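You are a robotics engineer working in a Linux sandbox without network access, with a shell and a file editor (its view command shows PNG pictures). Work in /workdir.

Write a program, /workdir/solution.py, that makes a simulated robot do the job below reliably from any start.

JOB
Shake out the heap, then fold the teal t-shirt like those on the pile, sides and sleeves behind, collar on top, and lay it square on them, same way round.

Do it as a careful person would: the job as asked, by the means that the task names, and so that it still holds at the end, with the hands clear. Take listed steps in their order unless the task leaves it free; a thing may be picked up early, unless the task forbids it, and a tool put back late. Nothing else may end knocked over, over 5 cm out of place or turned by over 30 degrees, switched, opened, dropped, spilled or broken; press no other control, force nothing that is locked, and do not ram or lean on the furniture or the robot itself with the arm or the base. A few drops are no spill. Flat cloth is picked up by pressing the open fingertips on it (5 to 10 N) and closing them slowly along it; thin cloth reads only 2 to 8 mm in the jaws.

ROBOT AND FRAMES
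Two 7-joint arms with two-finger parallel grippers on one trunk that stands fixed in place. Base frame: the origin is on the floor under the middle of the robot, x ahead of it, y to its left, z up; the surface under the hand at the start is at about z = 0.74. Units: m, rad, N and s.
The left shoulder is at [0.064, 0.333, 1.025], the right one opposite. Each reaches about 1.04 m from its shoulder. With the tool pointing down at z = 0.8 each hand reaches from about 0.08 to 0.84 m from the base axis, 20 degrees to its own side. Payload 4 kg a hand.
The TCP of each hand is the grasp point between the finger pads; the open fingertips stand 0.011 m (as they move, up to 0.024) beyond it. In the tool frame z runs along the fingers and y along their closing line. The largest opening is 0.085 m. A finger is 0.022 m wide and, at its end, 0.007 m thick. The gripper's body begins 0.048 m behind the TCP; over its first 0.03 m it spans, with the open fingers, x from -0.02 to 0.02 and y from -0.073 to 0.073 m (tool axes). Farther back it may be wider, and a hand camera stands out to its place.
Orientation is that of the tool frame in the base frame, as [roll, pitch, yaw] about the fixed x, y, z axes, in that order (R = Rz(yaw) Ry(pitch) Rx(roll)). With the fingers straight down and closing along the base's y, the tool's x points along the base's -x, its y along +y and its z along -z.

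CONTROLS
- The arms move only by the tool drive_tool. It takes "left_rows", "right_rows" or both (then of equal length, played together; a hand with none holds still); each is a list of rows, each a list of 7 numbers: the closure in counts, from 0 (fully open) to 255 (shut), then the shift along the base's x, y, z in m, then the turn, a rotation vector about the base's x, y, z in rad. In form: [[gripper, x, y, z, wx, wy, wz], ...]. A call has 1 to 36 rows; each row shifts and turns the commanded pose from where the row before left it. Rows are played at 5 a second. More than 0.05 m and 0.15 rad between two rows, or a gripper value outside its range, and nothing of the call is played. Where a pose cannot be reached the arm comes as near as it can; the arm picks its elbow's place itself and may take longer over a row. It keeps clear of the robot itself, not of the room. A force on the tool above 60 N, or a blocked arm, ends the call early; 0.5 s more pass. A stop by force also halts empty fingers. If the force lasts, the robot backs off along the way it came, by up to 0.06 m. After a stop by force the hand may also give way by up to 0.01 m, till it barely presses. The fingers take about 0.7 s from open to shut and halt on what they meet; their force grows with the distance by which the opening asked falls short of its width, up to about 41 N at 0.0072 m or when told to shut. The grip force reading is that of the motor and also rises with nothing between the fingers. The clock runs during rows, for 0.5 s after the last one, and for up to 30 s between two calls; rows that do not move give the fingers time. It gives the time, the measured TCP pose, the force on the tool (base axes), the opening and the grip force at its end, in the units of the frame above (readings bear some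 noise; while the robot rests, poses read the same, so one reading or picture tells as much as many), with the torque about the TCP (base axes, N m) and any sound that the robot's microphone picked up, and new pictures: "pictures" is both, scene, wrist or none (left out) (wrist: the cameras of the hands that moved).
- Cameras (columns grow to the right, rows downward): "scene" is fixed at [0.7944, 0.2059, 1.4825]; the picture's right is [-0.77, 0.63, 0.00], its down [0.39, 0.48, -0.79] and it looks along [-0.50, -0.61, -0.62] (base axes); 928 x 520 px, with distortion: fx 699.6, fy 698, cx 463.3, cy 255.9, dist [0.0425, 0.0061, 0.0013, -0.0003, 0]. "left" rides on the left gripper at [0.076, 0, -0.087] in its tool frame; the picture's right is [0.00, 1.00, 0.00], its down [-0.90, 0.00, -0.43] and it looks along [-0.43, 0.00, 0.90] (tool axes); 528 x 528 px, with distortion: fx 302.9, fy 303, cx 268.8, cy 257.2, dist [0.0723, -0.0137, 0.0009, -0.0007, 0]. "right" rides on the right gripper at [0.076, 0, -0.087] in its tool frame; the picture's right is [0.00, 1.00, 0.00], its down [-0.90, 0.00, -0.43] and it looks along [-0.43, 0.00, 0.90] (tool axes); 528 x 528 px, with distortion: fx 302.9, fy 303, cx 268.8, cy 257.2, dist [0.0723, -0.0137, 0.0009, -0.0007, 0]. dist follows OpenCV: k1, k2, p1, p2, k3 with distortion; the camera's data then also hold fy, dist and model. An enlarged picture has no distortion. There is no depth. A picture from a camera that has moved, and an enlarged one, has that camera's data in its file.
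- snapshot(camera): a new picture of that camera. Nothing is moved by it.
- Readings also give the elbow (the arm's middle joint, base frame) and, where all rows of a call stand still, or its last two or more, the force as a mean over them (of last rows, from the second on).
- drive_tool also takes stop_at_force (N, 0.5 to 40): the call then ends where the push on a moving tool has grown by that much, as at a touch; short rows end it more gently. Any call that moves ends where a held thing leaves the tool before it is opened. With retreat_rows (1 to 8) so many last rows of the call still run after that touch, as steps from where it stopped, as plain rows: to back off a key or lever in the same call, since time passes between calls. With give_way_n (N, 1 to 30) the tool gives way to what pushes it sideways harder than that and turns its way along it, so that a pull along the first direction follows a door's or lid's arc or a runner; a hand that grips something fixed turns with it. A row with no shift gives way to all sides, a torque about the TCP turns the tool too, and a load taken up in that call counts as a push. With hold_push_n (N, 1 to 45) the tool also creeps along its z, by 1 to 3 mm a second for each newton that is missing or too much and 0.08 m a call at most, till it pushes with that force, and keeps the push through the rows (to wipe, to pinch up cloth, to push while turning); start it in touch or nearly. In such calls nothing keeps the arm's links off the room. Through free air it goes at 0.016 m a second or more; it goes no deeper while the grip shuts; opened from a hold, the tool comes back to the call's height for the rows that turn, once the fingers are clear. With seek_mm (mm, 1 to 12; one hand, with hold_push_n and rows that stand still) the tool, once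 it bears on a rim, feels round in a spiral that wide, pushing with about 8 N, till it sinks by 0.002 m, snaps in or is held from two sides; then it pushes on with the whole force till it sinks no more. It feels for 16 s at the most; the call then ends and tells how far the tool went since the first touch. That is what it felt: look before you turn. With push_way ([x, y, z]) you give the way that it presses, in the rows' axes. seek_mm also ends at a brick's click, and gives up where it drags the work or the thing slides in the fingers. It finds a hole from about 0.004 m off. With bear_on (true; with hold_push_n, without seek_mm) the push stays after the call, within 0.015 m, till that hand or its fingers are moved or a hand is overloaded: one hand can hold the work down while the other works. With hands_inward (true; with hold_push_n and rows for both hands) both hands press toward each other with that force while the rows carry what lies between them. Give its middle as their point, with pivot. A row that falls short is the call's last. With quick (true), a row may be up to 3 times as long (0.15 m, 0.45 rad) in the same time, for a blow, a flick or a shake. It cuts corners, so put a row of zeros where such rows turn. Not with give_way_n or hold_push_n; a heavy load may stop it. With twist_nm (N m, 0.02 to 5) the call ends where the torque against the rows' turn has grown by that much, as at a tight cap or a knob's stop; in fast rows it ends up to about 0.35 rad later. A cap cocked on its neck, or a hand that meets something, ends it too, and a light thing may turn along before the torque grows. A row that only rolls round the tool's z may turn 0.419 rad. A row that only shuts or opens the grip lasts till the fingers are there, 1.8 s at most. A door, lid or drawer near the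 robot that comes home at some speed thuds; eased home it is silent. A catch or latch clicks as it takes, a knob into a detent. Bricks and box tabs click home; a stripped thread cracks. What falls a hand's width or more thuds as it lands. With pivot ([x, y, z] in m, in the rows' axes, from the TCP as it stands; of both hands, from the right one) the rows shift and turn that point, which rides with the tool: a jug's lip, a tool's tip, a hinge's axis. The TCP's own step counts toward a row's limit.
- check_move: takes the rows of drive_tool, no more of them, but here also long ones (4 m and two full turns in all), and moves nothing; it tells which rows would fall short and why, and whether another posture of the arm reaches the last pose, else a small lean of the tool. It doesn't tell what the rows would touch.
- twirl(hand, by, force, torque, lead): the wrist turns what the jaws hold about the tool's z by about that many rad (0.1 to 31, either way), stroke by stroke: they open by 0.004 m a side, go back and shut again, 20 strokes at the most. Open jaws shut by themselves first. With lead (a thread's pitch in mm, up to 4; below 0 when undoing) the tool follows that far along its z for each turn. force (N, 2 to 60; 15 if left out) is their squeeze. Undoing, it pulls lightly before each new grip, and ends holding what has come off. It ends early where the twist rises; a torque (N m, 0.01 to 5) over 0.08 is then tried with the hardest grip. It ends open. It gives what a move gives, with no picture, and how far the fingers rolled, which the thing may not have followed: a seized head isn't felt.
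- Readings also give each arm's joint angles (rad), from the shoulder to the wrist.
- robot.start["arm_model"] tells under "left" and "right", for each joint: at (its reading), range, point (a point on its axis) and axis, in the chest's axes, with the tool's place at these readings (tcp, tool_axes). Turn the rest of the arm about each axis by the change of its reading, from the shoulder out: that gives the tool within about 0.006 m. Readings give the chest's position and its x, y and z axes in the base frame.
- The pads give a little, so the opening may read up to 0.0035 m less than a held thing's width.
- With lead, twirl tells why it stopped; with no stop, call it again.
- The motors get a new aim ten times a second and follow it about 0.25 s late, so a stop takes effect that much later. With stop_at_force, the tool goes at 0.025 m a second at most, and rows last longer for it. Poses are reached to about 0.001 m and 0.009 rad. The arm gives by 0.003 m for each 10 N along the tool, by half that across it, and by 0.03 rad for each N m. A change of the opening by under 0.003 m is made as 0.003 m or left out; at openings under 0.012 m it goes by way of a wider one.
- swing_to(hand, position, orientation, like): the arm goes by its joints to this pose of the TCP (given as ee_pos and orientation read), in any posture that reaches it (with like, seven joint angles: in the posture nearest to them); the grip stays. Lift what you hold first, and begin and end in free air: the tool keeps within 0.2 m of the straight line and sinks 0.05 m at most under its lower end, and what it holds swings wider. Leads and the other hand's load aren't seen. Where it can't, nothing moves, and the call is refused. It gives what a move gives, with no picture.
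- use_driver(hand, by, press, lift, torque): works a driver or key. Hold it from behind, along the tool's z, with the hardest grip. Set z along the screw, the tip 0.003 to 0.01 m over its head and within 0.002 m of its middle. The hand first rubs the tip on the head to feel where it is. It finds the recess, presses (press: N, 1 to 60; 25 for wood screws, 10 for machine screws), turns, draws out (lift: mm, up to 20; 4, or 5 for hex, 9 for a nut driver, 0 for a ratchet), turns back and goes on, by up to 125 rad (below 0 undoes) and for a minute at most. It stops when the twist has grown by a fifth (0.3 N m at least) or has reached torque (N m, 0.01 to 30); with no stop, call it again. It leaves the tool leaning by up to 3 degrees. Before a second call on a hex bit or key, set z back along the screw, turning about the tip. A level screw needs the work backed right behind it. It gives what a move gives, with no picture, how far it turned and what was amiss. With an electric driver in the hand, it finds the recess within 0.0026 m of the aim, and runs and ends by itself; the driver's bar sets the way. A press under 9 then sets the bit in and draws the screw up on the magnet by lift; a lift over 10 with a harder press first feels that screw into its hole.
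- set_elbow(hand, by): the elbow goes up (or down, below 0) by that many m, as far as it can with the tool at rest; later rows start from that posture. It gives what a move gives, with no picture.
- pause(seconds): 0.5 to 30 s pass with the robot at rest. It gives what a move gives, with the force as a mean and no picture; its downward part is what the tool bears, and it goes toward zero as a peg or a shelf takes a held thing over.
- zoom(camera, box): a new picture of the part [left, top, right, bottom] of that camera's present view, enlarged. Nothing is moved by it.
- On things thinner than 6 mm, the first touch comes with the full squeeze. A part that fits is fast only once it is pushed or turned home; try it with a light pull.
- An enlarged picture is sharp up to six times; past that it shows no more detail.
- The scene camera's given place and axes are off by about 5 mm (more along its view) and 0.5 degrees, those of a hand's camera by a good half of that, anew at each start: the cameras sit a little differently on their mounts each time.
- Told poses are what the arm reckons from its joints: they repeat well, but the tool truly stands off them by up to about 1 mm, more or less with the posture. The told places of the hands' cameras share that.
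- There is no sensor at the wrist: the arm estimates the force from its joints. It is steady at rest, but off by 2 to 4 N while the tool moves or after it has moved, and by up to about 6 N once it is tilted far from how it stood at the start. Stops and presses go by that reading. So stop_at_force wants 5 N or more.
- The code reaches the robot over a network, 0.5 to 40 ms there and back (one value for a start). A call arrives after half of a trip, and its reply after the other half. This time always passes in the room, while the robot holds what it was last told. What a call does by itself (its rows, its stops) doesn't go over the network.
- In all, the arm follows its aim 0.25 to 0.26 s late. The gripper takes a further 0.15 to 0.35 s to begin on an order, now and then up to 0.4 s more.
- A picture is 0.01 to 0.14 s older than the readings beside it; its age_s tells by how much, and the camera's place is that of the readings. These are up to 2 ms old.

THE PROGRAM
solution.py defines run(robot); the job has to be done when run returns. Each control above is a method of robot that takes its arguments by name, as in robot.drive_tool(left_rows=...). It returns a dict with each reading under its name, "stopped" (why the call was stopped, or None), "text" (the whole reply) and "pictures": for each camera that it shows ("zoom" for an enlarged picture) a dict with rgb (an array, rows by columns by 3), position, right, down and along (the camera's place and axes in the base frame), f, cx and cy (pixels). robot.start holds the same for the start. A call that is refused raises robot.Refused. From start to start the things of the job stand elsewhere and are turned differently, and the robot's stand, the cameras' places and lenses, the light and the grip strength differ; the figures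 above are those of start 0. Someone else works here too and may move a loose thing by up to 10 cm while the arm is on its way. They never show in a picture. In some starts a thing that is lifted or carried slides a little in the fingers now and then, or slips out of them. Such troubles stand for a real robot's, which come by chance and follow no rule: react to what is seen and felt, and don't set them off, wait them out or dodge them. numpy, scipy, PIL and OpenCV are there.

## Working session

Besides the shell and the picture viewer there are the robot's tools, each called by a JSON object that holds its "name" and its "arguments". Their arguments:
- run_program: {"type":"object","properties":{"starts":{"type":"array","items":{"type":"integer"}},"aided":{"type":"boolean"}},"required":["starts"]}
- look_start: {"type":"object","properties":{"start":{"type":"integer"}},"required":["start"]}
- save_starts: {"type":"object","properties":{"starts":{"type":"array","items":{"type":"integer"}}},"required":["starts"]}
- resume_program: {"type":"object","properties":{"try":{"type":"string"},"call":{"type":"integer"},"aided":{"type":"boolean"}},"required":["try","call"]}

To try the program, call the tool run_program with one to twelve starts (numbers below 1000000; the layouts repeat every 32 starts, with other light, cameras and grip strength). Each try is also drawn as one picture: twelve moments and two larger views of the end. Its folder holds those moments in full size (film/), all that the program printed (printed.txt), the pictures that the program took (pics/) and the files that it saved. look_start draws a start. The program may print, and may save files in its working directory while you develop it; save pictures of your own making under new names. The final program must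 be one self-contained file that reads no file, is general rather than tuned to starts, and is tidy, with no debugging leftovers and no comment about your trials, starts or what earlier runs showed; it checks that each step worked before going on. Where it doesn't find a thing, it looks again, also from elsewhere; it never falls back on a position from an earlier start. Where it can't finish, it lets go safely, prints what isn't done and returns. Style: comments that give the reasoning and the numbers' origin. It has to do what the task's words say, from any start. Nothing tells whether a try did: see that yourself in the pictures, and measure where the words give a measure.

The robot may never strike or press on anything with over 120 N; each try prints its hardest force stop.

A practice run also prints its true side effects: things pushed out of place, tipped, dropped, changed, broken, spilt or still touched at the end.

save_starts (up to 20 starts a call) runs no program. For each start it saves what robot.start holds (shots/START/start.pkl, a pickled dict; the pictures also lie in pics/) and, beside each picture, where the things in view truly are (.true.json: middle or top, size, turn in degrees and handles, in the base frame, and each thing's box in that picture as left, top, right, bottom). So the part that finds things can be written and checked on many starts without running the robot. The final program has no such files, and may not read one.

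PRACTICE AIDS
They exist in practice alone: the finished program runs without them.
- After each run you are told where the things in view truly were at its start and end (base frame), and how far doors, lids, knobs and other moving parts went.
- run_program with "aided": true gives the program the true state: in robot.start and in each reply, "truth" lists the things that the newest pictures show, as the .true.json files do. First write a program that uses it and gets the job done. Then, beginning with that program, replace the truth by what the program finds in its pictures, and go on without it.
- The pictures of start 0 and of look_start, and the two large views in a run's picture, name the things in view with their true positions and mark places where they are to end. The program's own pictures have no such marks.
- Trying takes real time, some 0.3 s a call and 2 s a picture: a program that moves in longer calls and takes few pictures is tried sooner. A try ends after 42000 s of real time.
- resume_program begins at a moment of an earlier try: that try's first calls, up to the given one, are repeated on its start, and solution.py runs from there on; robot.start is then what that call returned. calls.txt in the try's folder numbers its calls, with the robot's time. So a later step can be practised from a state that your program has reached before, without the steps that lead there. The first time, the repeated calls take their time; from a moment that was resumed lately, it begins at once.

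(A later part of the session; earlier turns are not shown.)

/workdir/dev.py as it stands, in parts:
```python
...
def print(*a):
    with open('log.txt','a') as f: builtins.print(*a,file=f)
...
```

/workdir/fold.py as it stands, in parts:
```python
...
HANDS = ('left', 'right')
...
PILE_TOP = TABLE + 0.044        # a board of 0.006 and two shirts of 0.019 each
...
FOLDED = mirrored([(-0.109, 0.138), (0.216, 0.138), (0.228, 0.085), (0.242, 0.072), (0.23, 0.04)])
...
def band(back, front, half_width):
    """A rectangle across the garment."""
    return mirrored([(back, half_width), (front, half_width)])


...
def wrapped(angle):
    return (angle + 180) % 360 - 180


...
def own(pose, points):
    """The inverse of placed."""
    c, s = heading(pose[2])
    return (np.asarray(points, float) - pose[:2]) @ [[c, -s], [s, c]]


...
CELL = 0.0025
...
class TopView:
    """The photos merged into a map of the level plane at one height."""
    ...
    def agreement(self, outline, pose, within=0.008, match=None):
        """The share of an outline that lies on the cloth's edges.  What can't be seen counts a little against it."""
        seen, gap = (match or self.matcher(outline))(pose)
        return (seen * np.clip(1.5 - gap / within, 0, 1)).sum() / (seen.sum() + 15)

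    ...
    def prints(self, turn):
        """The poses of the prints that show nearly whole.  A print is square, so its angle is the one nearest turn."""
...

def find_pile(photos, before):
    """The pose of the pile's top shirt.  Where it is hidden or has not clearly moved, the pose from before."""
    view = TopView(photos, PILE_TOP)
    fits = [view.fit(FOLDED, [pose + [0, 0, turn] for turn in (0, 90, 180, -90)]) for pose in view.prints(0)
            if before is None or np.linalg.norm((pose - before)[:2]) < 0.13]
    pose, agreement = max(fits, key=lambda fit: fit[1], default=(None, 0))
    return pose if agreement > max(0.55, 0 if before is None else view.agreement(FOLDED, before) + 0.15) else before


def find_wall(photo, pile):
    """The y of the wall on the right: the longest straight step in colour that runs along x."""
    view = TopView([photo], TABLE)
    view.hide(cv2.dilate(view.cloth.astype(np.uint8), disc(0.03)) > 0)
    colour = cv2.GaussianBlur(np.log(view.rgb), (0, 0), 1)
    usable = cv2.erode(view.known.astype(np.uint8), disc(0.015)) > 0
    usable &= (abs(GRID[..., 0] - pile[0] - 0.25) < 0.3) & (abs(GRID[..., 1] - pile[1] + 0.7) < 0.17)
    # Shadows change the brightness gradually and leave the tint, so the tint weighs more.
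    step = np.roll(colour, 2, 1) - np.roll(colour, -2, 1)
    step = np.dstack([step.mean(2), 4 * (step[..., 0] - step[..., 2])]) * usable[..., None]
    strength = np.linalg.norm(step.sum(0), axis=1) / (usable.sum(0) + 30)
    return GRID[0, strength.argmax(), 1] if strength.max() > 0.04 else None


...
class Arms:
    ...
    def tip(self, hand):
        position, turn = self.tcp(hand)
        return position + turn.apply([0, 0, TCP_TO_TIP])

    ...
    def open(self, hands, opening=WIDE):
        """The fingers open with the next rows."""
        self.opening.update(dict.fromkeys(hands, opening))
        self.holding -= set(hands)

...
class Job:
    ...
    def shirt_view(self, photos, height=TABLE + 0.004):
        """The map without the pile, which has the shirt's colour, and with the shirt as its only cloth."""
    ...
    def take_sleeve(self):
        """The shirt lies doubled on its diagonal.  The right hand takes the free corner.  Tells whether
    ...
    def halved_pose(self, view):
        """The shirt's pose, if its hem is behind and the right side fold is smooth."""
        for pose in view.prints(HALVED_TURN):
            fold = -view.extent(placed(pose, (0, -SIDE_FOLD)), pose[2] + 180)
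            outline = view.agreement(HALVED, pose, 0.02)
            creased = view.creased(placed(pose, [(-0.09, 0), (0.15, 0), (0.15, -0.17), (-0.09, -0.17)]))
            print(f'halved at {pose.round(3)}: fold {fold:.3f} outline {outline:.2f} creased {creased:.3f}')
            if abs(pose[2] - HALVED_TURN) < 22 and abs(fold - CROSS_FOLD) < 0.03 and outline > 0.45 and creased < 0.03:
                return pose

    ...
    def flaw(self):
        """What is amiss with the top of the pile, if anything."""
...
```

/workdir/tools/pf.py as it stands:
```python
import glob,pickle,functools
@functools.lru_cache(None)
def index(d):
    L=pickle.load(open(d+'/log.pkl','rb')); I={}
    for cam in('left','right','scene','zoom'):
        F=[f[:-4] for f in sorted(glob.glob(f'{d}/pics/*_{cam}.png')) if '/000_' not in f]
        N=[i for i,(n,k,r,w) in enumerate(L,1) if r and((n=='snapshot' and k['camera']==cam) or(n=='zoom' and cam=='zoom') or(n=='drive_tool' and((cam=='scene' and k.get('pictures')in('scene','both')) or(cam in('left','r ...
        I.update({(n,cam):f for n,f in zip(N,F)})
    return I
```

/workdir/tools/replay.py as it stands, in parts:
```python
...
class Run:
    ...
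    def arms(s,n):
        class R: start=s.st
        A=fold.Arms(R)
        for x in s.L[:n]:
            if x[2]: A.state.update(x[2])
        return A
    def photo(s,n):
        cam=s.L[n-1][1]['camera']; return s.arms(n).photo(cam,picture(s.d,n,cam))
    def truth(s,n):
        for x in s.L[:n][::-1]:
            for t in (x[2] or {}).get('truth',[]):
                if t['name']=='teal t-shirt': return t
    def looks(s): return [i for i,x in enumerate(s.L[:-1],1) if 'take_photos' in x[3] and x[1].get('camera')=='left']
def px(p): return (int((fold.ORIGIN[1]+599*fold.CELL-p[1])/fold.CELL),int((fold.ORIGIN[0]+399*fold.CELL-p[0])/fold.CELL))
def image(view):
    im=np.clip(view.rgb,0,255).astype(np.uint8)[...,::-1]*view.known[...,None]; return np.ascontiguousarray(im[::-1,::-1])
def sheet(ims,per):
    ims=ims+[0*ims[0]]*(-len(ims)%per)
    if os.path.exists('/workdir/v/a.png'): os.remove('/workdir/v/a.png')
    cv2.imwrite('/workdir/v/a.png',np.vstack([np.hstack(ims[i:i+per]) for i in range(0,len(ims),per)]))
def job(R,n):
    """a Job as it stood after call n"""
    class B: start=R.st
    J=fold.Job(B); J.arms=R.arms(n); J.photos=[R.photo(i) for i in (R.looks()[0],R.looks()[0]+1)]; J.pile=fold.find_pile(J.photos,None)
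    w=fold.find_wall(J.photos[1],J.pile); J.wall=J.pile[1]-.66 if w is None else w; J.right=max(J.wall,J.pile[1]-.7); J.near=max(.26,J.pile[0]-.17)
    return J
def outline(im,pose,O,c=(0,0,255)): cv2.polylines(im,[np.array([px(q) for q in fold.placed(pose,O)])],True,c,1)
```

View /workdir/v/a.png

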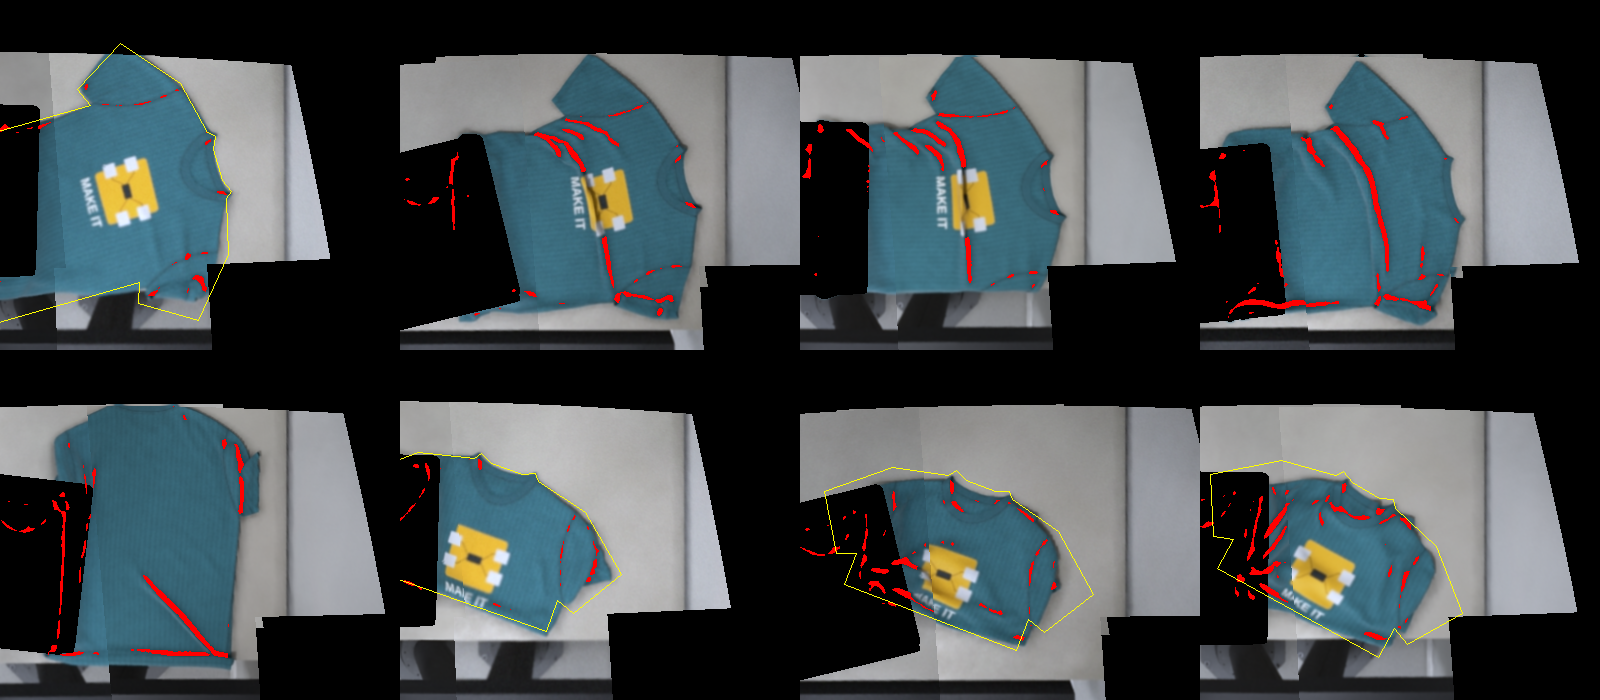

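```bash
cd /workdir; sed -i 's/outline > 0.45 and creased < 0.03/outline > 0.55 and creased < 0.03/' fold.py
cat > /tmp/e.py <<'E'
import sys,time; sys.path.insert(0,'/workdir/tools')
from replay import *
from fold import *
ims=[]
for r,n in((10,39),(11,72),(18,39),(29,51),(16,62),(19,61)):
    R=Run(f'013_start{r}'); J=job(R,n); A=R.arms(n-4); print('==',r,n)
    J.arms.at={h:np.r_[A.tip(h),0,0] for h in HANDS}; J.arms.holding={'left','right'}
    ph=R.photo(n); J.arms.photo=lambda h:ph; J.arms.move=lambda *a,**k:None; J.arms.release=lambda h:J.arms.open(h)
    got=[]; J.pinch=lambda t,o:got.append(t)
    print(J.take_sleeve(),got[0]['right'].round(3))
    T=R.truth(n); print(T['own_corners'])
    im=image(J.shirt_view([ph])); cv2.circle(im,px(got[0]['right']),4,(0,0,255),1); ims.append(im[30:380,70:570])
sheet(ims,3)
R=Run('013_start10'); J=job(R,89); J.photos=[R.photo(89),R.photo(90)]; print(J.flaw())
for r in (0,1,2,10,11,16,18,19,20,27,29,31):
    R=Run(f'013_start{r}'); J=job(R,3); print(J.flaw())
E
python /tmp/e.py
```

```text
== 10 39
sleeve fit 1 [  0.42  -0.07 -61.47] agreement 0.62 off 0.003 overlap 0.95
sleeve fit -1 [ 4.300e-01 -9.000e-02  9.315e+01] agreement 0.40 off 0.014 overlap 0.75
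True [ 0.772  0.028  0.74  26.982  0.   ]
[[0.625, 0.155, 0.782], [0.324, 0.339, 0.805], [0.778, 0.006, 0.745], [0.402, -0.29, 0.741]]
== 11 72
sleeve fit 1 [  0.44  -0.1  -44.13] agreement 0.71 off 0.004 overlap 0.97
sleeve fit -1 [ 4.500e-01 -3.000e-02  5.231e+01] agreement 0.13 off 0.116 overlap 0.79
True [ 0.74   0.095  0.74  31.743  0.   ]
[[0.262, 0.264, 0.811], [0.534, 0.03, 0.742], [0.257, -0.39, 0.741], [0.757, 0.077, 0.742]]
== 18 39
sleeve fit 1 [  0.37  -0.24 -56.23] agreement 0.55 off 0.002 overlap 0.93
sleeve fit -1 [ 0.38 -0.25 95.93] agreement 0.39 off 0.015 overlap 0.70
True [ 0.708 -0.115  0.74  18.805  0.   ]
[[0.584, -0.032, 0.742], [0.273, 0.163, 0.807], [0.714, -0.135, 0.743], [0.306, -0.436, 0.741]]
== 29 51
sleeve fit 1 [  0.48  -0.11 -50.83] agreement 0.69 off 0.003 overlap 0.97
sleeve fit -1 [ 0.5  -0.07 50.66] agreement 0.18 off 0.148 overlap 0.81
True [ 0.802  0.043  0.74  26.897  0.   ]
[[0.54, 0.069, 0.751], [0.311, 0.249, 0.79], [0.808, 0.024, 0.743], [0.282, -0.396, 0.73]]
== 16 62
sleeve fit 1 [  0.35  -0.14 -44.83] agreement 0.47 off 0.060 overlap 0.80
sleeve fit -1 [ 3.700e-01 -3.000e-02  8.781e+01] agreement 0.29 off 0.042 overlap 0.82
False [ 0.708  0.068  0.74  31.383  0.   ]
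[[0.708, 0.081, 0.752], [0.299, 0.266, 0.808], [0.613, -0.155, 0.741], [0.546, -0.343, 0.749]]
== 19 61
sleeve fit 1 [  0.19  -0.14 -74.5 ] agreement 0.66 off 0.004 overlap 0.63
sleeve fit -1 [  0.56   0.24 -11.83] agreement 0.16 off 0.274 overlap 0.00
False [ 0.548 -0.127  0.74  22.235  0.   ]
[[0.354, -0.073, 0.743], [0.26, 0.287, 0.792], [0.551, -0.15, 0.743], [0.5, -0.399, 0.741]]
on the pile at [ 0.007 -0.007] 2.5: askew 0.017 outside 0.0000 creased 0.000
None
on the pile at [-0.     0.007] 0.3: askew 0.009 outside 0.0000 creased 0.000
None
on the pile at [-0.001  0.008] -0.0: askew 0.009 outside 0.0000 creased 0.000
None
on the pile at [0.001 0.004] 0.0: askew 0.004 outside 0.0000 creased 0.000
None
on the pile at [0.001 0.002] -0.2: askew 0.002 outside 0.0000 creased 0.000
None
on the pile at [-0. -0.] 1.1: askew 0.005 outside 0.0000 creased 0.000
None
on the pile at [0.    0.002] 0.3: askew 0.004 outside 0.0002 creased 0.000
None
on the pile at [0.    0.004] -0.1: askew 0.005 outside 0.0000 creased 0.000
None
on the pile at [ 0.001 -0.003] 2.1: askew 0.009 outside 0.0000 creased 0.000
None
on the pile at [-0.    -0.002] 1.8: askew 0.007 outside 0.0000 creased 0.000
None
on the pile at [ 0.    -0.004] 2.6: askew 0.011 outside 0.0000 creased 0.000
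None
on the pile at [-0.    -0.001] 1.4: askew 0.005 outside 0.0000 creased 0.000
None
on the pile at [ 0.002 -0.007] 3.5: askew 0.016 outside 0.0000 creased 0.000
None
```

View /workdir/v/a.png

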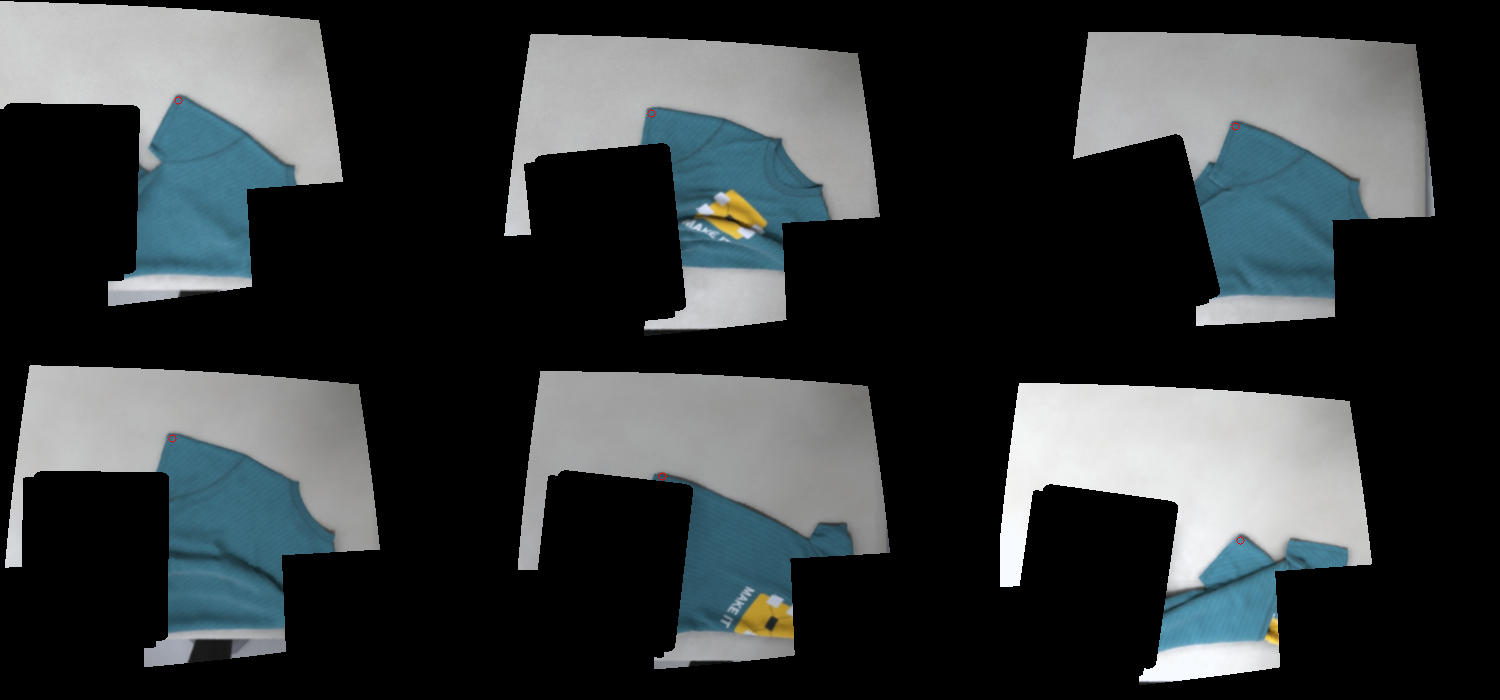

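```bash
cd /workdir; cat > /tmp/f.py <<'E'
import sys,time; sys.path.insert(0,'/workdir/tools')
from replay import *
from fold import *
ims=[]
for name in sorted(os.listdir('/workdir/runs')):
    if name[:3] not in('012','013'): continue
    R=Run(name); J=job(R,3)
    tr=[t for x in R.L for t in (x[2] or {}).get('truth',[]) if t['name']=='folded teal t-shirt']
    top=max(tr[:2],key=lambda t:t['centre'][2]); ya=wrapped(4*top['yaw'])/4
    v=TopView(J.photos,PILE_TOP); pr=v.prints(J.pile[2])[0]
    c=np.array(top['centre'][:2]); 
    print(name,top['centre'],round(ya,1),'fit err',round(J.pile[2]-ya,1),'print err',round(pr[2]-ya,1),'centre in own',own(J.pile,c).round(3),own(np.r_[pr[:2],ya],c).round(3), 'agree',round(v.agreement(FOLDED,J.pile),2))
    if name[:3]=='013':
        im=image(v); outline(im,J.pile,FOLDED); outline(im,np.r_[c,ya],band(-.186,.186,.143),(0,255,0)); u,w=px(c); ims.append(cv2.resize(im[w-100:w+100,u-85:u+85],None,fx=1.5,fy=1.5))
sheet(ims,6)
E
python /tmp/f.py
```

```text
012_start1 [0.444, 0.057, 0.775] 1.0 fit err 0.2 print err 0.4 centre in own [0.067 0.009] [0.073 0.005] agree 0.77
012_start10 [0.544, 0.301, 0.775] -2.0 fit err 0.9 print err 0.9 centre in own [0.067 0.002] [ 0.068 -0.001] agree 0.8
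012_start11 [0.423, 0.196, 0.775] 6.0 fit err 0.0 print err 0.5 centre in own [0.057 0.   ] [0.062 0.   ] agree 0.82
012_start12 [0.475, 0.158, 0.775] -5.0 fit err -0.6 print err -0.1 centre in own [0.064 0.001] [ 0.067 -0.001] agree 0.8
012_start16 [0.495, 0.184, 0.775] -7.0 fit err 0.0 print err 0.7 centre in own [0.073 0.001] [0.075 0.001] agree 0.81
012_start18 [0.434, 0.135, 0.775] 13.0 fit err 0.5 print err 0.3 centre in own [0.062 0.003] [0.067 0.001] agree 0.84
012_start19 [0.445, 0.224, 0.775] -6.0 fit err -1.8 print err 0.2 centre in own [ 0.063 -0.003] [ 0.067 -0.002] agree 0.78
012_start2 [0.487, 0.161, 0.775] 11.0 fit err 0.2 print err 0.3 centre in own [ 0.068 -0.   ] [ 0.07  -0.002] agree 0.75
012_start20 [0.52, 0.2, 0.775] -8.0 fit err -1.5 print err -0.1 centre in own [ 0.064 -0.001] [ 0.066 -0.001] agree 0.75
012_start29 [0.495, 0.226, 0.775] 1.0 fit err -1.4 print err 0.3 centre in own [0.062 0.004] [0.065 0.004] agree 0.8
012_start30 [0.422, 0.263, 0.775] 10.0 fit err -1.3 print err 0.6 centre in own [0.068 0.   ] [0.072 0.   ] agree 0.85
012_start31 [0.435, 0.303, 0.775] -6.0 fit err -2.0 print err 1.6 centre in own [0.06  0.001] [0.064 0.004] agree 0.8
013_start0 [0.44, 0.113, 0.775] -11.0 fit err 0.0 print err 0.2 centre in own [0.066 0.001] [ 0.07  -0.004] agree 0.72
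013_start1 [0.444, 0.057, 0.775] 1.0 fit err 0.2 print err 0.4 centre in own [0.068 0.009] [0.073 0.005] agree 0.78
013_start10 [0.544, 0.301, 0.775] -2.0 fit err 0.6 print err 0.7 centre in own [0.066 0.002] [ 0.067 -0.001] agree 0.81
013_start11 [0.423, 0.196, 0.775] 6.0 fit err -0.1 print err 0.7 centre in own [0.057 0.   ] [0.062 0.   ] agree 0.82
013_start16 [0.495, 0.184, 0.775] -7.0 fit err 0.5 print err 0.9 centre in own [0.073 0.002] [0.075 0.001] agree 0.81
013_start18 [0.434, 0.135, 0.775] 13.0 fit err 0.7 print err 0.3 centre in own [0.062 0.003] [0.067 0.001] agree 0.84
013_start19 [0.445, 0.224, 0.775] -6.0 fit err -2.0 print err 0.1 centre in own [ 0.063 -0.003] [ 0.067 -0.001] agree 0.78
013_start2 [0.487, 0.161, 0.775] 11.0 fit err 0.4 print err 0.6 centre in own [0.068 0.   ] [ 0.07  -0.002] agree 0.75
013_start20 [0.52, 0.2, 0.775] -8.0 fit err -1.6 print err -0.1 centre in own [ 0.064 -0.001] [ 0.066 -0.001] agree 0.74
013_start27 [0.407, 0.275, 0.775] 1.0 fit err -2.7 print err 0.2 centre in own [ 0.063 -0.002] [ 0.068 -0.003] agree 0.8
013_start29 [0.495, 0.226, 0.775] 1.0 fit err -1.5 print err 0.3 centre in own [0.062 0.005] [0.065 0.004] agree 0.81
013_start31 [0.435, 0.303, 0.775] -6.0 fit err -1.7 print err 1.5 centre in own [0.06  0.001] [0.064 0.004] agree 0.82
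```

View /workdir/v/a.png

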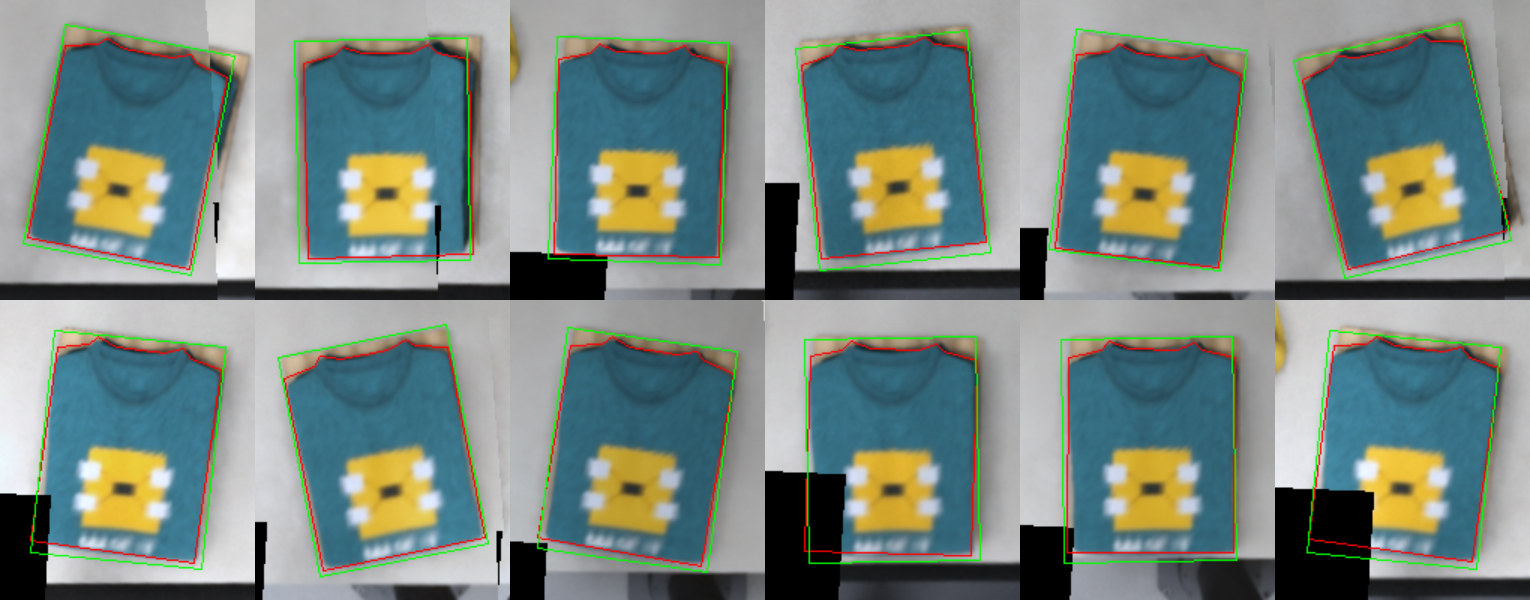

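```bash
cd /workdir; python - <<'E'
s=open('fold.py').read()
a=s.index('def find_pile'); b=s.index('def find_wall')
s=s[:a]+'''def find_pile(photos, before):
    """The pose of the pile's top shirt.  Where it is hidden or has not clearly moved, the pose from before."""
    view = TopView(photos, PILE_TOP)
    # The print gives the pose, since the lower shirt blurs the outline; that only tells where the collar is.
    for pose in view.prints(0):
        pose = max((pose + [0, 0, turn] for turn in (0, 90, 180, -90)), key=lambda p: view.agreement(FOLDED, p))
        if view.agreement(FOLDED, pose, 0.012) > 0.6 and (before is None or 0.006 < np.hypot(*(pose - before)[:2]) < 0.13):
            return pose
    return before


'''+s[b:]
open('fold.py','w').write(s)
E
cat > /tmp/f.py <<'E'
import sys,time; sys.path.insert(0,'/workdir/tools')
from replay import *
from fold import *
ims=[]
for name in sorted(os.listdir('/workdir/runs')):
    if name[:3] not in('011','012','013'): continue
    R=Run(name); J=job(R,3)
    tr=[t for x in R.L for t in (x[2] or {}).get('truth',[]) if t['name']=='folded teal t-shirt']
    top=max(tr[:2],key=lambda t:t['centre'][2]); ya=wrapped(4*top['yaw'])/4
    v=TopView(J.photos,PILE_TOP)
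    c=np.array(top['centre'][:2]); 
    print(name,'err',round(J.pile[2]-ya,1),own(J.pile,c).round(3), 'agree',[round(v.agreement(FOLDED,J.pile+[0,0,t],.012),2) for t in(0,90,180,-90)],[(n,(find_pile([R.photo(n),R.photo(n+1)],J.pile)-J.pile).round(3).tolist()) for n in R.looks()[1:]])
E
python /tmp/f.py
```

```text
011_start0 err 0.1 [ 0.07  -0.004] agree [np.float64(0.8), np.float64(0.04), np.float64(0.33), np.float64(0.04)] []
011_start1 err -0.2 [0.073 0.004] agree [np.float64(0.82), np.float64(0.04), np.float64(0.33), np.float64(0.04)] [(51, [0.0, 0.0, 0.0])]
011_start10 err 0.9 [ 0.068 -0.002] agree [np.float64(0.87), np.float64(0.04), np.float64(0.39), np.float64(0.03)] [(73, [0.0, 0.0, 0.0])]
011_start16 err 0.9 [0.075 0.   ] agree [np.float64(0.88), np.float64(0.04), np.float64(0.34), np.float64(0.04)] [(50, [0.0, 0.0, 0.0]), (64, [0.0, 0.0, 0.0]), (73, [-0.008, 0.005, -1.413])]
011_start19 err 0.2 [ 0.066 -0.002] agree [np.float64(0.86), np.float64(0.04), np.float64(0.32), np.float64(0.02)] []
011_start2 err 0.6 [ 0.07  -0.003] agree [np.float64(0.85), np.float64(0.04), np.float64(0.32), np.float64(0.04)] []
011_start23 err 0.3 [0.065 0.001] agree [np.float64(0.85), np.float64(0.05), np.float64(0.31), np.float64(0.02)] []
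011_start27 err 0.1 [ 0.068 -0.003] agree [np.float64(0.84), np.float64(0.05), np.float64(0.3), np.float64(0.02)] [(55, [0.0, 0.0, 0.0])]
011_start29 err 0.3 [0.065 0.004] agree [np.float64(0.87), np.float64(0.04), np.float64(0.32), np.float64(0.04)] []
011_start31 err 1.5 [0.064 0.002] agree [np.float64(0.85), np.float64(0.05), np.float64(0.33), np.float64(0.02)] [(50, [0.0, 0.0, 0.0]), (63, [0.0, 0.0, 0.0]), (77, [0.0, 0.0, 0.0])]
011_start5 err 0.0 [ 0.071 -0.001] agree [np.float64(0.87), np.float64(0.04), np.float64(0.33), np.float64(0.04)] [(52, [0.0, 0.0, 0.0])]Traceback (most recent call last):
  File "/tmp/f.py", line 7, in <module>
    R=Run(name); J=job(R,3)
                   ~~~^^^^^
  File "/workdir/tools/replay.py", line 38, in job
    w=fold.find_wall(J.photos[1],J.pile); J.wall=J.pile[1]-.66 if w is None else w; J.right=max(J.wall,J.pile[1]-.7); J.near=max(.26,J.pile[0]-.17)
  File "/workdir/fold.py", line 322, in find_wall
    usable &= (abs(GRID[..., 0] - pile[0] - 0.25) < 0.3) & (abs(GRID[..., 1] - pile[1] + 0.7) < 0.17)
                                  ~~~~^^^
TypeError: 'NoneType' object is not subscriptable
```

```bash
cd /workdir; cat > /tmp/g.py <<'E'
import sys,time; sys.path.insert(0,'/workdir/tools')
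from replay import *
from fold import *
R=Run('011_start9'); n=R.looks()[0]; ph=[R.photo(n),R.photo(n+1)]; v=TopView(ph,PILE_TOP); print(v.prints(0),v.print.sum()*CELL**2, R.looks())
for p in v.prints(0): print([v.agreement(FOLDED,p+[0,0,t],.012) for t in(0,90,180,-90)])
im=image(v); im[v.print[::-1,::-1]]=(0,0,255); sheet([im,image(v)],2)
E
python /tmp/g.py; sed -i "s/('011','012','013')/('012','013')/; s/round(v.agreement(FOLDED,J.pile+\[0,0,t\],.012),2)/float(round(v.agreement(FOLDED,J.pile+[0,0,t],.012),2))/" /tmp/f.py; python /tmp/f.py
```

```text
[] 0.01124375 [4, 57, 68, 79, 86, 94, 103]
012_start1 err 0.4 [0.073 0.005] agree [0.81, 0.04, 0.33, 0.04] []
012_start10 err 0.9 [ 0.068 -0.002] agree [0.87, 0.04, 0.39, 0.03] []
012_start11 err 0.5 [ 0.062 -0.   ] agree [0.86, 0.04, 0.34, 0.04] []
012_start12 err -0.1 [ 0.067 -0.001] agree [0.87, 0.04, 0.33, 0.04] []
012_start16 err 0.7 [0.075 0.   ] agree [0.88, 0.04, 0.34, 0.04] []
012_start18 err 0.3 [0.067 0.001] agree [0.85, 0.04, 0.32, 0.04] []
012_start19 err 0.2 [ 0.067 -0.002] agree [0.86, 0.04, 0.32, 0.04] []
012_start2 err 0.3 [ 0.07  -0.002] agree [0.85, 0.04, 0.32, 0.04] []
012_start20 err -0.1 [ 0.066 -0.001] agree [0.87, 0.04, 0.36, 0.04] []
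012_start29 err 0.3 [0.065 0.004] agree [0.87, 0.04, 0.33, 0.04] []
012_start30 err 0.6 [ 0.072 -0.   ] agree [0.86, 0.05, 0.27, 0.04] []
012_start31 err 1.6 [0.064 0.002] agree [0.85, 0.05, 0.33, 0.02] []
013_start0 err 0.2 [ 0.07  -0.004] agree [0.8, 0.04, 0.33, 0.04] [(74, [0.0, 0.0, 0.0])]
013_start1 err 0.4 [0.073 0.005] agree [0.82, 0.04, 0.33, 0.04] [(73, [0.0, 0.0, 0.0])]
013_start10 err 0.7 [ 0.067 -0.002] agree [0.87, 0.04, 0.39, 0.03] [(56, [0.0, 0.0, 0.0]), (73, [0.0, 0.0, 0.0]), (89, [0.006, -0.011, 2.84])]
013_start11 err 0.7 [ 0.062 -0.001] agree [0.86, 0.04, 0.34, 0.04] [(89, [0.0, 0.0, 0.0])]
013_start16 err 0.9 [0.075 0.   ] agree [0.87, 0.04, 0.34, 0.04] [(80, [0.0, 0.0, 0.0])]
013_start18 err 0.3 [0.067 0.001] agree [0.86, 0.04, 0.32, 0.04] [(56, [0.0, 0.0, 0.0]), (73, [0.0, 0.0, 0.0])]
013_start19 err 0.1 [ 0.067 -0.001] agree [0.86, 0.04, 0.32, 0.04] [(89, [0.0, 0.0, 0.0]), (98, [0.0, 0.0, 0.0])]
013_start2 err 0.6 [ 0.07  -0.003] agree [0.85, 0.04, 0.32, 0.04] [(72, [0.0, 0.0, 0.0])]
013_start20 err -0.1 [ 0.066 -0.001] agree [0.86, 0.04, 0.36, 0.04] [(34, [0.0, 0.0, 0.0]), (43, [0.0, 0.0, 0.0])]
013_start27 err 0.2 [ 0.068 -0.003] agree [0.84, 0.05, 0.3, 0.02] [(73, [0.0, 0.0, 0.0]), (82, [0.0, 0.0, 0.0])]
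013_start29 err 0.3 [0.065 0.004] agree [0.87, 0.04, 0.33, 0.04] [(69, [0.0, 0.0, 0.0]), (86, [0.0, 0.0, 0.0])]
013_start31 err 1.5 [0.064 0.002] agree [0.85, 0.05, 0.33, 0.02] [(73, [0.0, 0.0, 0.0])]
```

View /workdir/v/a.png

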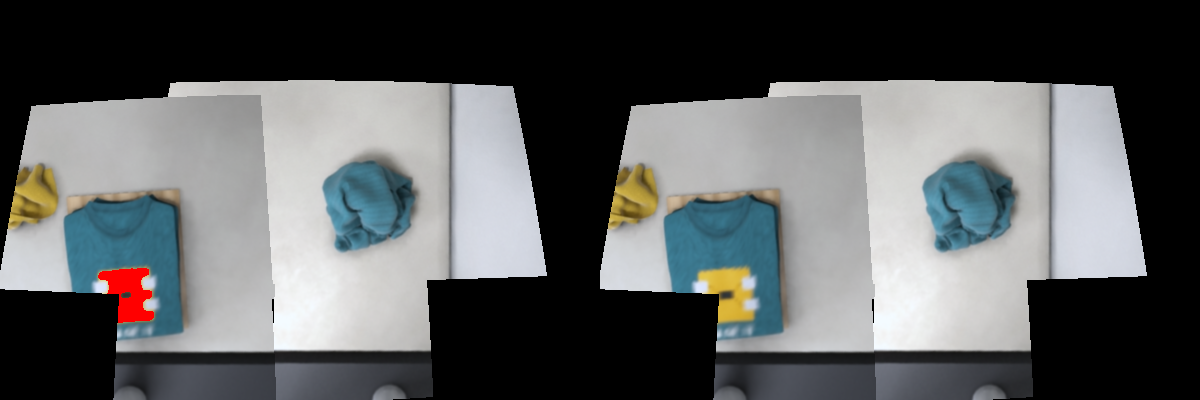

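```bash
cd /workdir; grep '^#' runs/013_start10/log.txt | cut -c1-130
```

```text
#1 drive_tool[8] unpark<survey t=2.5 wall=6(+6) stop=None
#2 swing_to[0] swing<unpark<survey t=11.9 wall=24(+17) stop=None
#3 swing_to[0] swing<unpark<survey t=21.0 wall=39(+15) stop=None
#4 snapshot[0] photo<take_photos<survey t=None wall=40(+1) stop=None
#5 snapshot[0] photo<take_photos<survey t=None wall=41(+1) stop=None
#6 drive_tool[4] move<grasp<step t=23.3 wall=47(+5) stop=None
#7 snapshot[0] photo<grasp<step t=None wall=47(+1) stop=None
#8 drive_tool[4] move<grasp<step t=25.1 wall=70(+22) stop=None
#9 drive_tool[4] shut<grasp<step t=28.4 wall=298(+228) stop=None
#10 drive_tool[8] move<trail<shake_out<step t=30.6 wall=449(+151) stop=None
#11 drive_tool[7] move<trail<shake_out<step t=32.6 wall=620(+171) stop=None
#12 drive_tool[6] move<shake<trail<shake_out<step t=34.6 wall=826(+206) stop=None
#13 drive_tool[9] move<trail<shake_out<step t=37.0 wall=1074(+247) stop=None
#14 drive_tool[9] move<trail<shake_out<step t=40.1 wall=1439(+365) stop=None
#15 snapshot[0] photo<take_extreme<trail<shake_out<step t=None wall=1450(+11) stop=None
#16 drive_tool[7] move<pinch<pinch<take_extreme<trail<shake_out<step t=43.0 wall=1623(+173) stop=None
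#17 drive_tool[4] still<pinch<pinch<take_extreme<trail<shake_out<step t=44.4 wall=1714(+92) stop=None
#18 drive_tool[1] still<pinch<pinch<take_extreme<trail<shake_out<step t=46.3 wall=1862(+148) stop=None
#19 drive_tool[4] shut<pinch<pinch<take_extreme<trail<shake_out<step t=48.1 wall=2001(+138) stop=None
#20 drive_tool[1] still<open<shake_out<step t=50.6 wall=2170(+169) stop=None
#21 drive_tool[9] move<trail<shake_out<step t=52.9 wall=2379(+210) stop=None
#22 drive_tool[6] move<trail<shake_out<step t=54.7 wall=2554(+175) stop=None
#23 drive_tool[6] move<shake<trail<shake_out<step t=56.7 wall=2668(+114) stop=None
#24 drive_tool[8] move<trail<shake_out<step t=59.7 wall=2850(+182) stop=None
#25 drive_tool[8] move<trail<shake_out<step t=62.6 wall=3088(+239) stop=None
#26 snapshot[0] photo<take_extreme<trail<shake_out<step t=None wall=3093(+4) stop=None
#27 drive_tool[6] move<pinch<pinch<take_extreme<trail<shake_out<step t=65.3 wall=3283(+190) stop=None
#28 drive_tool[4] still<pinch<pinch<take_extreme<trail<shake_out<step t=66.6 wall=3409(+126) stop=None
#29 drive_tool[1] still<pinch<pinch<take_extreme<trail<shake_out<step t=68.8 wall=3646(+236) stop=None
#30 drive_tool[4] shut<pinch<pinch<take_extreme<trail<shake_out<step t=74.9 wall=4164(+519) stop=None
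#31 drive_tool[11] move<lay<shake_out<step t=78.5 wall=4323(+159) stop=None
#32 drive_tool[6] move<shake<lay<shake_out<step t=80.2 wall=4406(+83) stop=None
#33 drive_tool[3] move<carry<lay<shake_out<step t=81.4 wall=4519(+113) stop=None
#34 drive_tool[7] move<carry<lay<shake_out<step t=83.7 wall=4766(+248) stop=None
#35 drive_tool[7] move<carry<lay<shake_out<step t=85.6 wall=5032(+266) stop=None
#36 drive_tool[1] still<open<release<take_sleeve<shake_out<step t=86.8 wall=5192(+160) stop=None
#37 drive_tool[2] move<release<take_sleeve<shake_out<step t=87.8 wall=5294(+102) stop=None
#38 drive_tool[7] move<take_sleeve<shake_out<step t=89.8 wall=5392(+98) stop=None
#39 snapshot[0] photo<take_sleeve<shake_out<step t=None wall=5395(+3) stop=None
#40 snapshot[0] photo<take_extreme<take_sleeve<shake_out<step t=None wall=5407(+11) stop=None
#41 drive_tool[8] move<pinch<pinch<take_extreme<take_sleeve<shake_out<step t=92.6 wall=5501(+94) stop=None
#42 drive_tool[4] still<pinch<pinch<take_extreme<take_sleeve<shake_out<step t=94.0 wall=5560(+59) stop=None
#43 drive_tool[1] still<pinch<pinch<take_extreme<take_sleeve<shake_out<step t=95.9 wall=5667(+107) stop=None
#44 drive_tool[4] shut<pinch<pinch<take_extreme<take_sleeve<shake_out<step t=102.1 wall=6059(+391) stop=None
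#45 drive_tool[7] move<lay<lay_flat<shake_out<step t=104.5 wall=6191(+133) stop=None
#46 drive_tool[6] move<lay<lay_flat<shake_out<step t=106.5 wall=6270(+79) stop=None
#47 drive_tool[6] move<shake<lay<lay_flat<shake_out<step t=109.2 wall=6399(+128) stop=None
#48 drive_tool[5] move<carry<lay<lay_flat<shake_out<step t=111.7 wall=6520(+121) stop=None
#49 drive_tool[10] move<carry<lay<lay_flat<shake_out<step t=114.4 wall=6678(+158) stop=None
#50 drive_tool[10] move<carry<lay<lay_flat<shake_out<step t=117.2 wall=6880(+202) stop=None
#51 drive_tool[1] still<open<release<lay_flat<shake_out<step t=119.4 wall=7042(+162) stop=None
#52 drive_tool[2] move<release<lay_flat<shake_out<step t=120.4 wall=7063(+21) stop=None
#53 drive_tool[4] move<look t=122.4 wall=7071(+8) stop=None
#54 swing_to[0] swing<look t=124.5 wall=7079(+8) stop=None
#55 swing_to[0] swing<look t=126.9 wall=7087(+9) stop=None
#56 snapshot[0] photo<take_photos<look t=None wall=7088(+1) stop=None
#57 snapshot[0] photo<take_photos<look t=None wall=7090(+1) stop=None
#58 swing_to[0] swing<fold_across<step t=130.9 wall=7104(+14) stop=None
#59 drive_tool[10] move<pinch<pinch<fold_across<step t=133.7 wall=7142(+38) stop=None
#60 drive_tool[4] still<pinch<pinch<fold_across<step t=135.1 wall=7221(+79) stop=None
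#61 drive_tool[1] still<pinch<pinch<fold_across<step t=138.0 wall=7426(+205) stop=None
#62 drive_tool[4] shut<pinch<pinch<fold_across<step t=144.2 wall=7892(+466) stop=None
#63 drive_tool[9] move<carry<fold_across<step t=146.6 wall=8051(+159) stop=None
#64 drive_tool[9] move<carry<fold_across<step t=149.8 wall=8195(+144) stop=None
#65 drive_tool[2] move<carry<fold_across<step t=151.5 wall=8268(+73) stop=None
#66 drive_tool[6] move<carry<fold_across<step t=154.1 wall=8383(+115) stop=None
#67 drive_tool[6] move<carry<fold_across<step t=156.8 wall=8530(+147) stop=None
#68 drive_tool[1] still<open<release<fold_across<step t=158.9 wall=8648(+118) stop=None
#69 drive_tool[2] move<release<fold_across<step t=160.1 wall=8699(+51) stop=None
#70 drive_tool[5] move<look t=161.6 wall=8704(+5) stop=None
#71 swing_to[0] swing<look t=163.7 wall=8709(+5) stop=None
#72 swing_to[0] swing<look t=166.4 wall=8716(+7) stop=None
#73 snapshot[0] photo<take_photos<look t=None wall=8717(+1) stop=None
#74 snapshot[0] photo<take_photos<look t=None wall=8718(+1) stop=None
#75 drive_tool[11] move<pinch<pinch<fold_onto_pile<step t=169.8 wall=8791(+72) stop=None
#76 drive_tool[4] still<pinch<pinch<fold_onto_pile<step t=171.1 wall=8916(+125) stop=None
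#77 drive_tool[1] still<pinch<pinch<fold_onto_pile<step t=174.4 wall=9189(+273) stop=None
#78 drive_tool[4] shut<pinch<pinch<fold_onto_pile<step t=176.5 wall=9392(+204) stop=None
#79 drive_tool[9] move<follow<fold_onto_pile<step t=179.1 wall=9572(+180) stop=None
#80 drive_tool[8] move<follow<fold_onto_pile<step t=182.0 wall=9739(+167) stop=None
#81 pause[0] fold_onto_pile<step t=183.1 wall=9794(+55) stop=None
#82 drive_tool[10] move<follow<fold_onto_pile<step t=185.8 wall=9967(+173) stop=None
#83 drive_tool[9] move<follow<fold_onto_pile<step t=188.1 wall=10179(+213) stop=None
#84 drive_tool[1] still<open<release<fold_onto_pile<step t=190.1 wall=10321(+141) stop=None
#85 drive_tool[2] move<release<fold_onto_pile<step t=191.2 wall=10388(+67) stop=None
#86 drive_tool[5] move<look t=193.5 wall=10419(+31) stop=None
#87 swing_to[0] swing<look t=195.6 wall=10425(+5) stop=None
#88 swing_to[0] swing<look t=198.6 wall=10435(+11) stop=None
#89 snapshot[0] photo<take_photos<look t=None wall=10437(+2) stop=None
#90 snapshot[0] photo<take_photos<look t=None wall=10439(+2) stop=None
#91 zoom[0]  t=None wall=10441(+2) stop=None
#92 drive_tool[4] move t=200.2 wall=10447(+6) stop=None
#93 snapshot[0] photo t=None wall=10449(+1) stop=None
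#94 drive_tool[8] move t=202.7 wall=10458(+9) stop=None
#95 snapshot[0] photo t=None wall=10459(+1) stop=None
#96 drive_tool[4] move t=204.7 wall=10467(+8) stop=None
#97 snapshot[0] photo t=None wall=10468(+1) stop=None
#98 drive_tool[6] move t=206.8 wall=10475(+7) stop=None
#99 snapshot[0] photo t=None wall=10476(+1) stop=None
```

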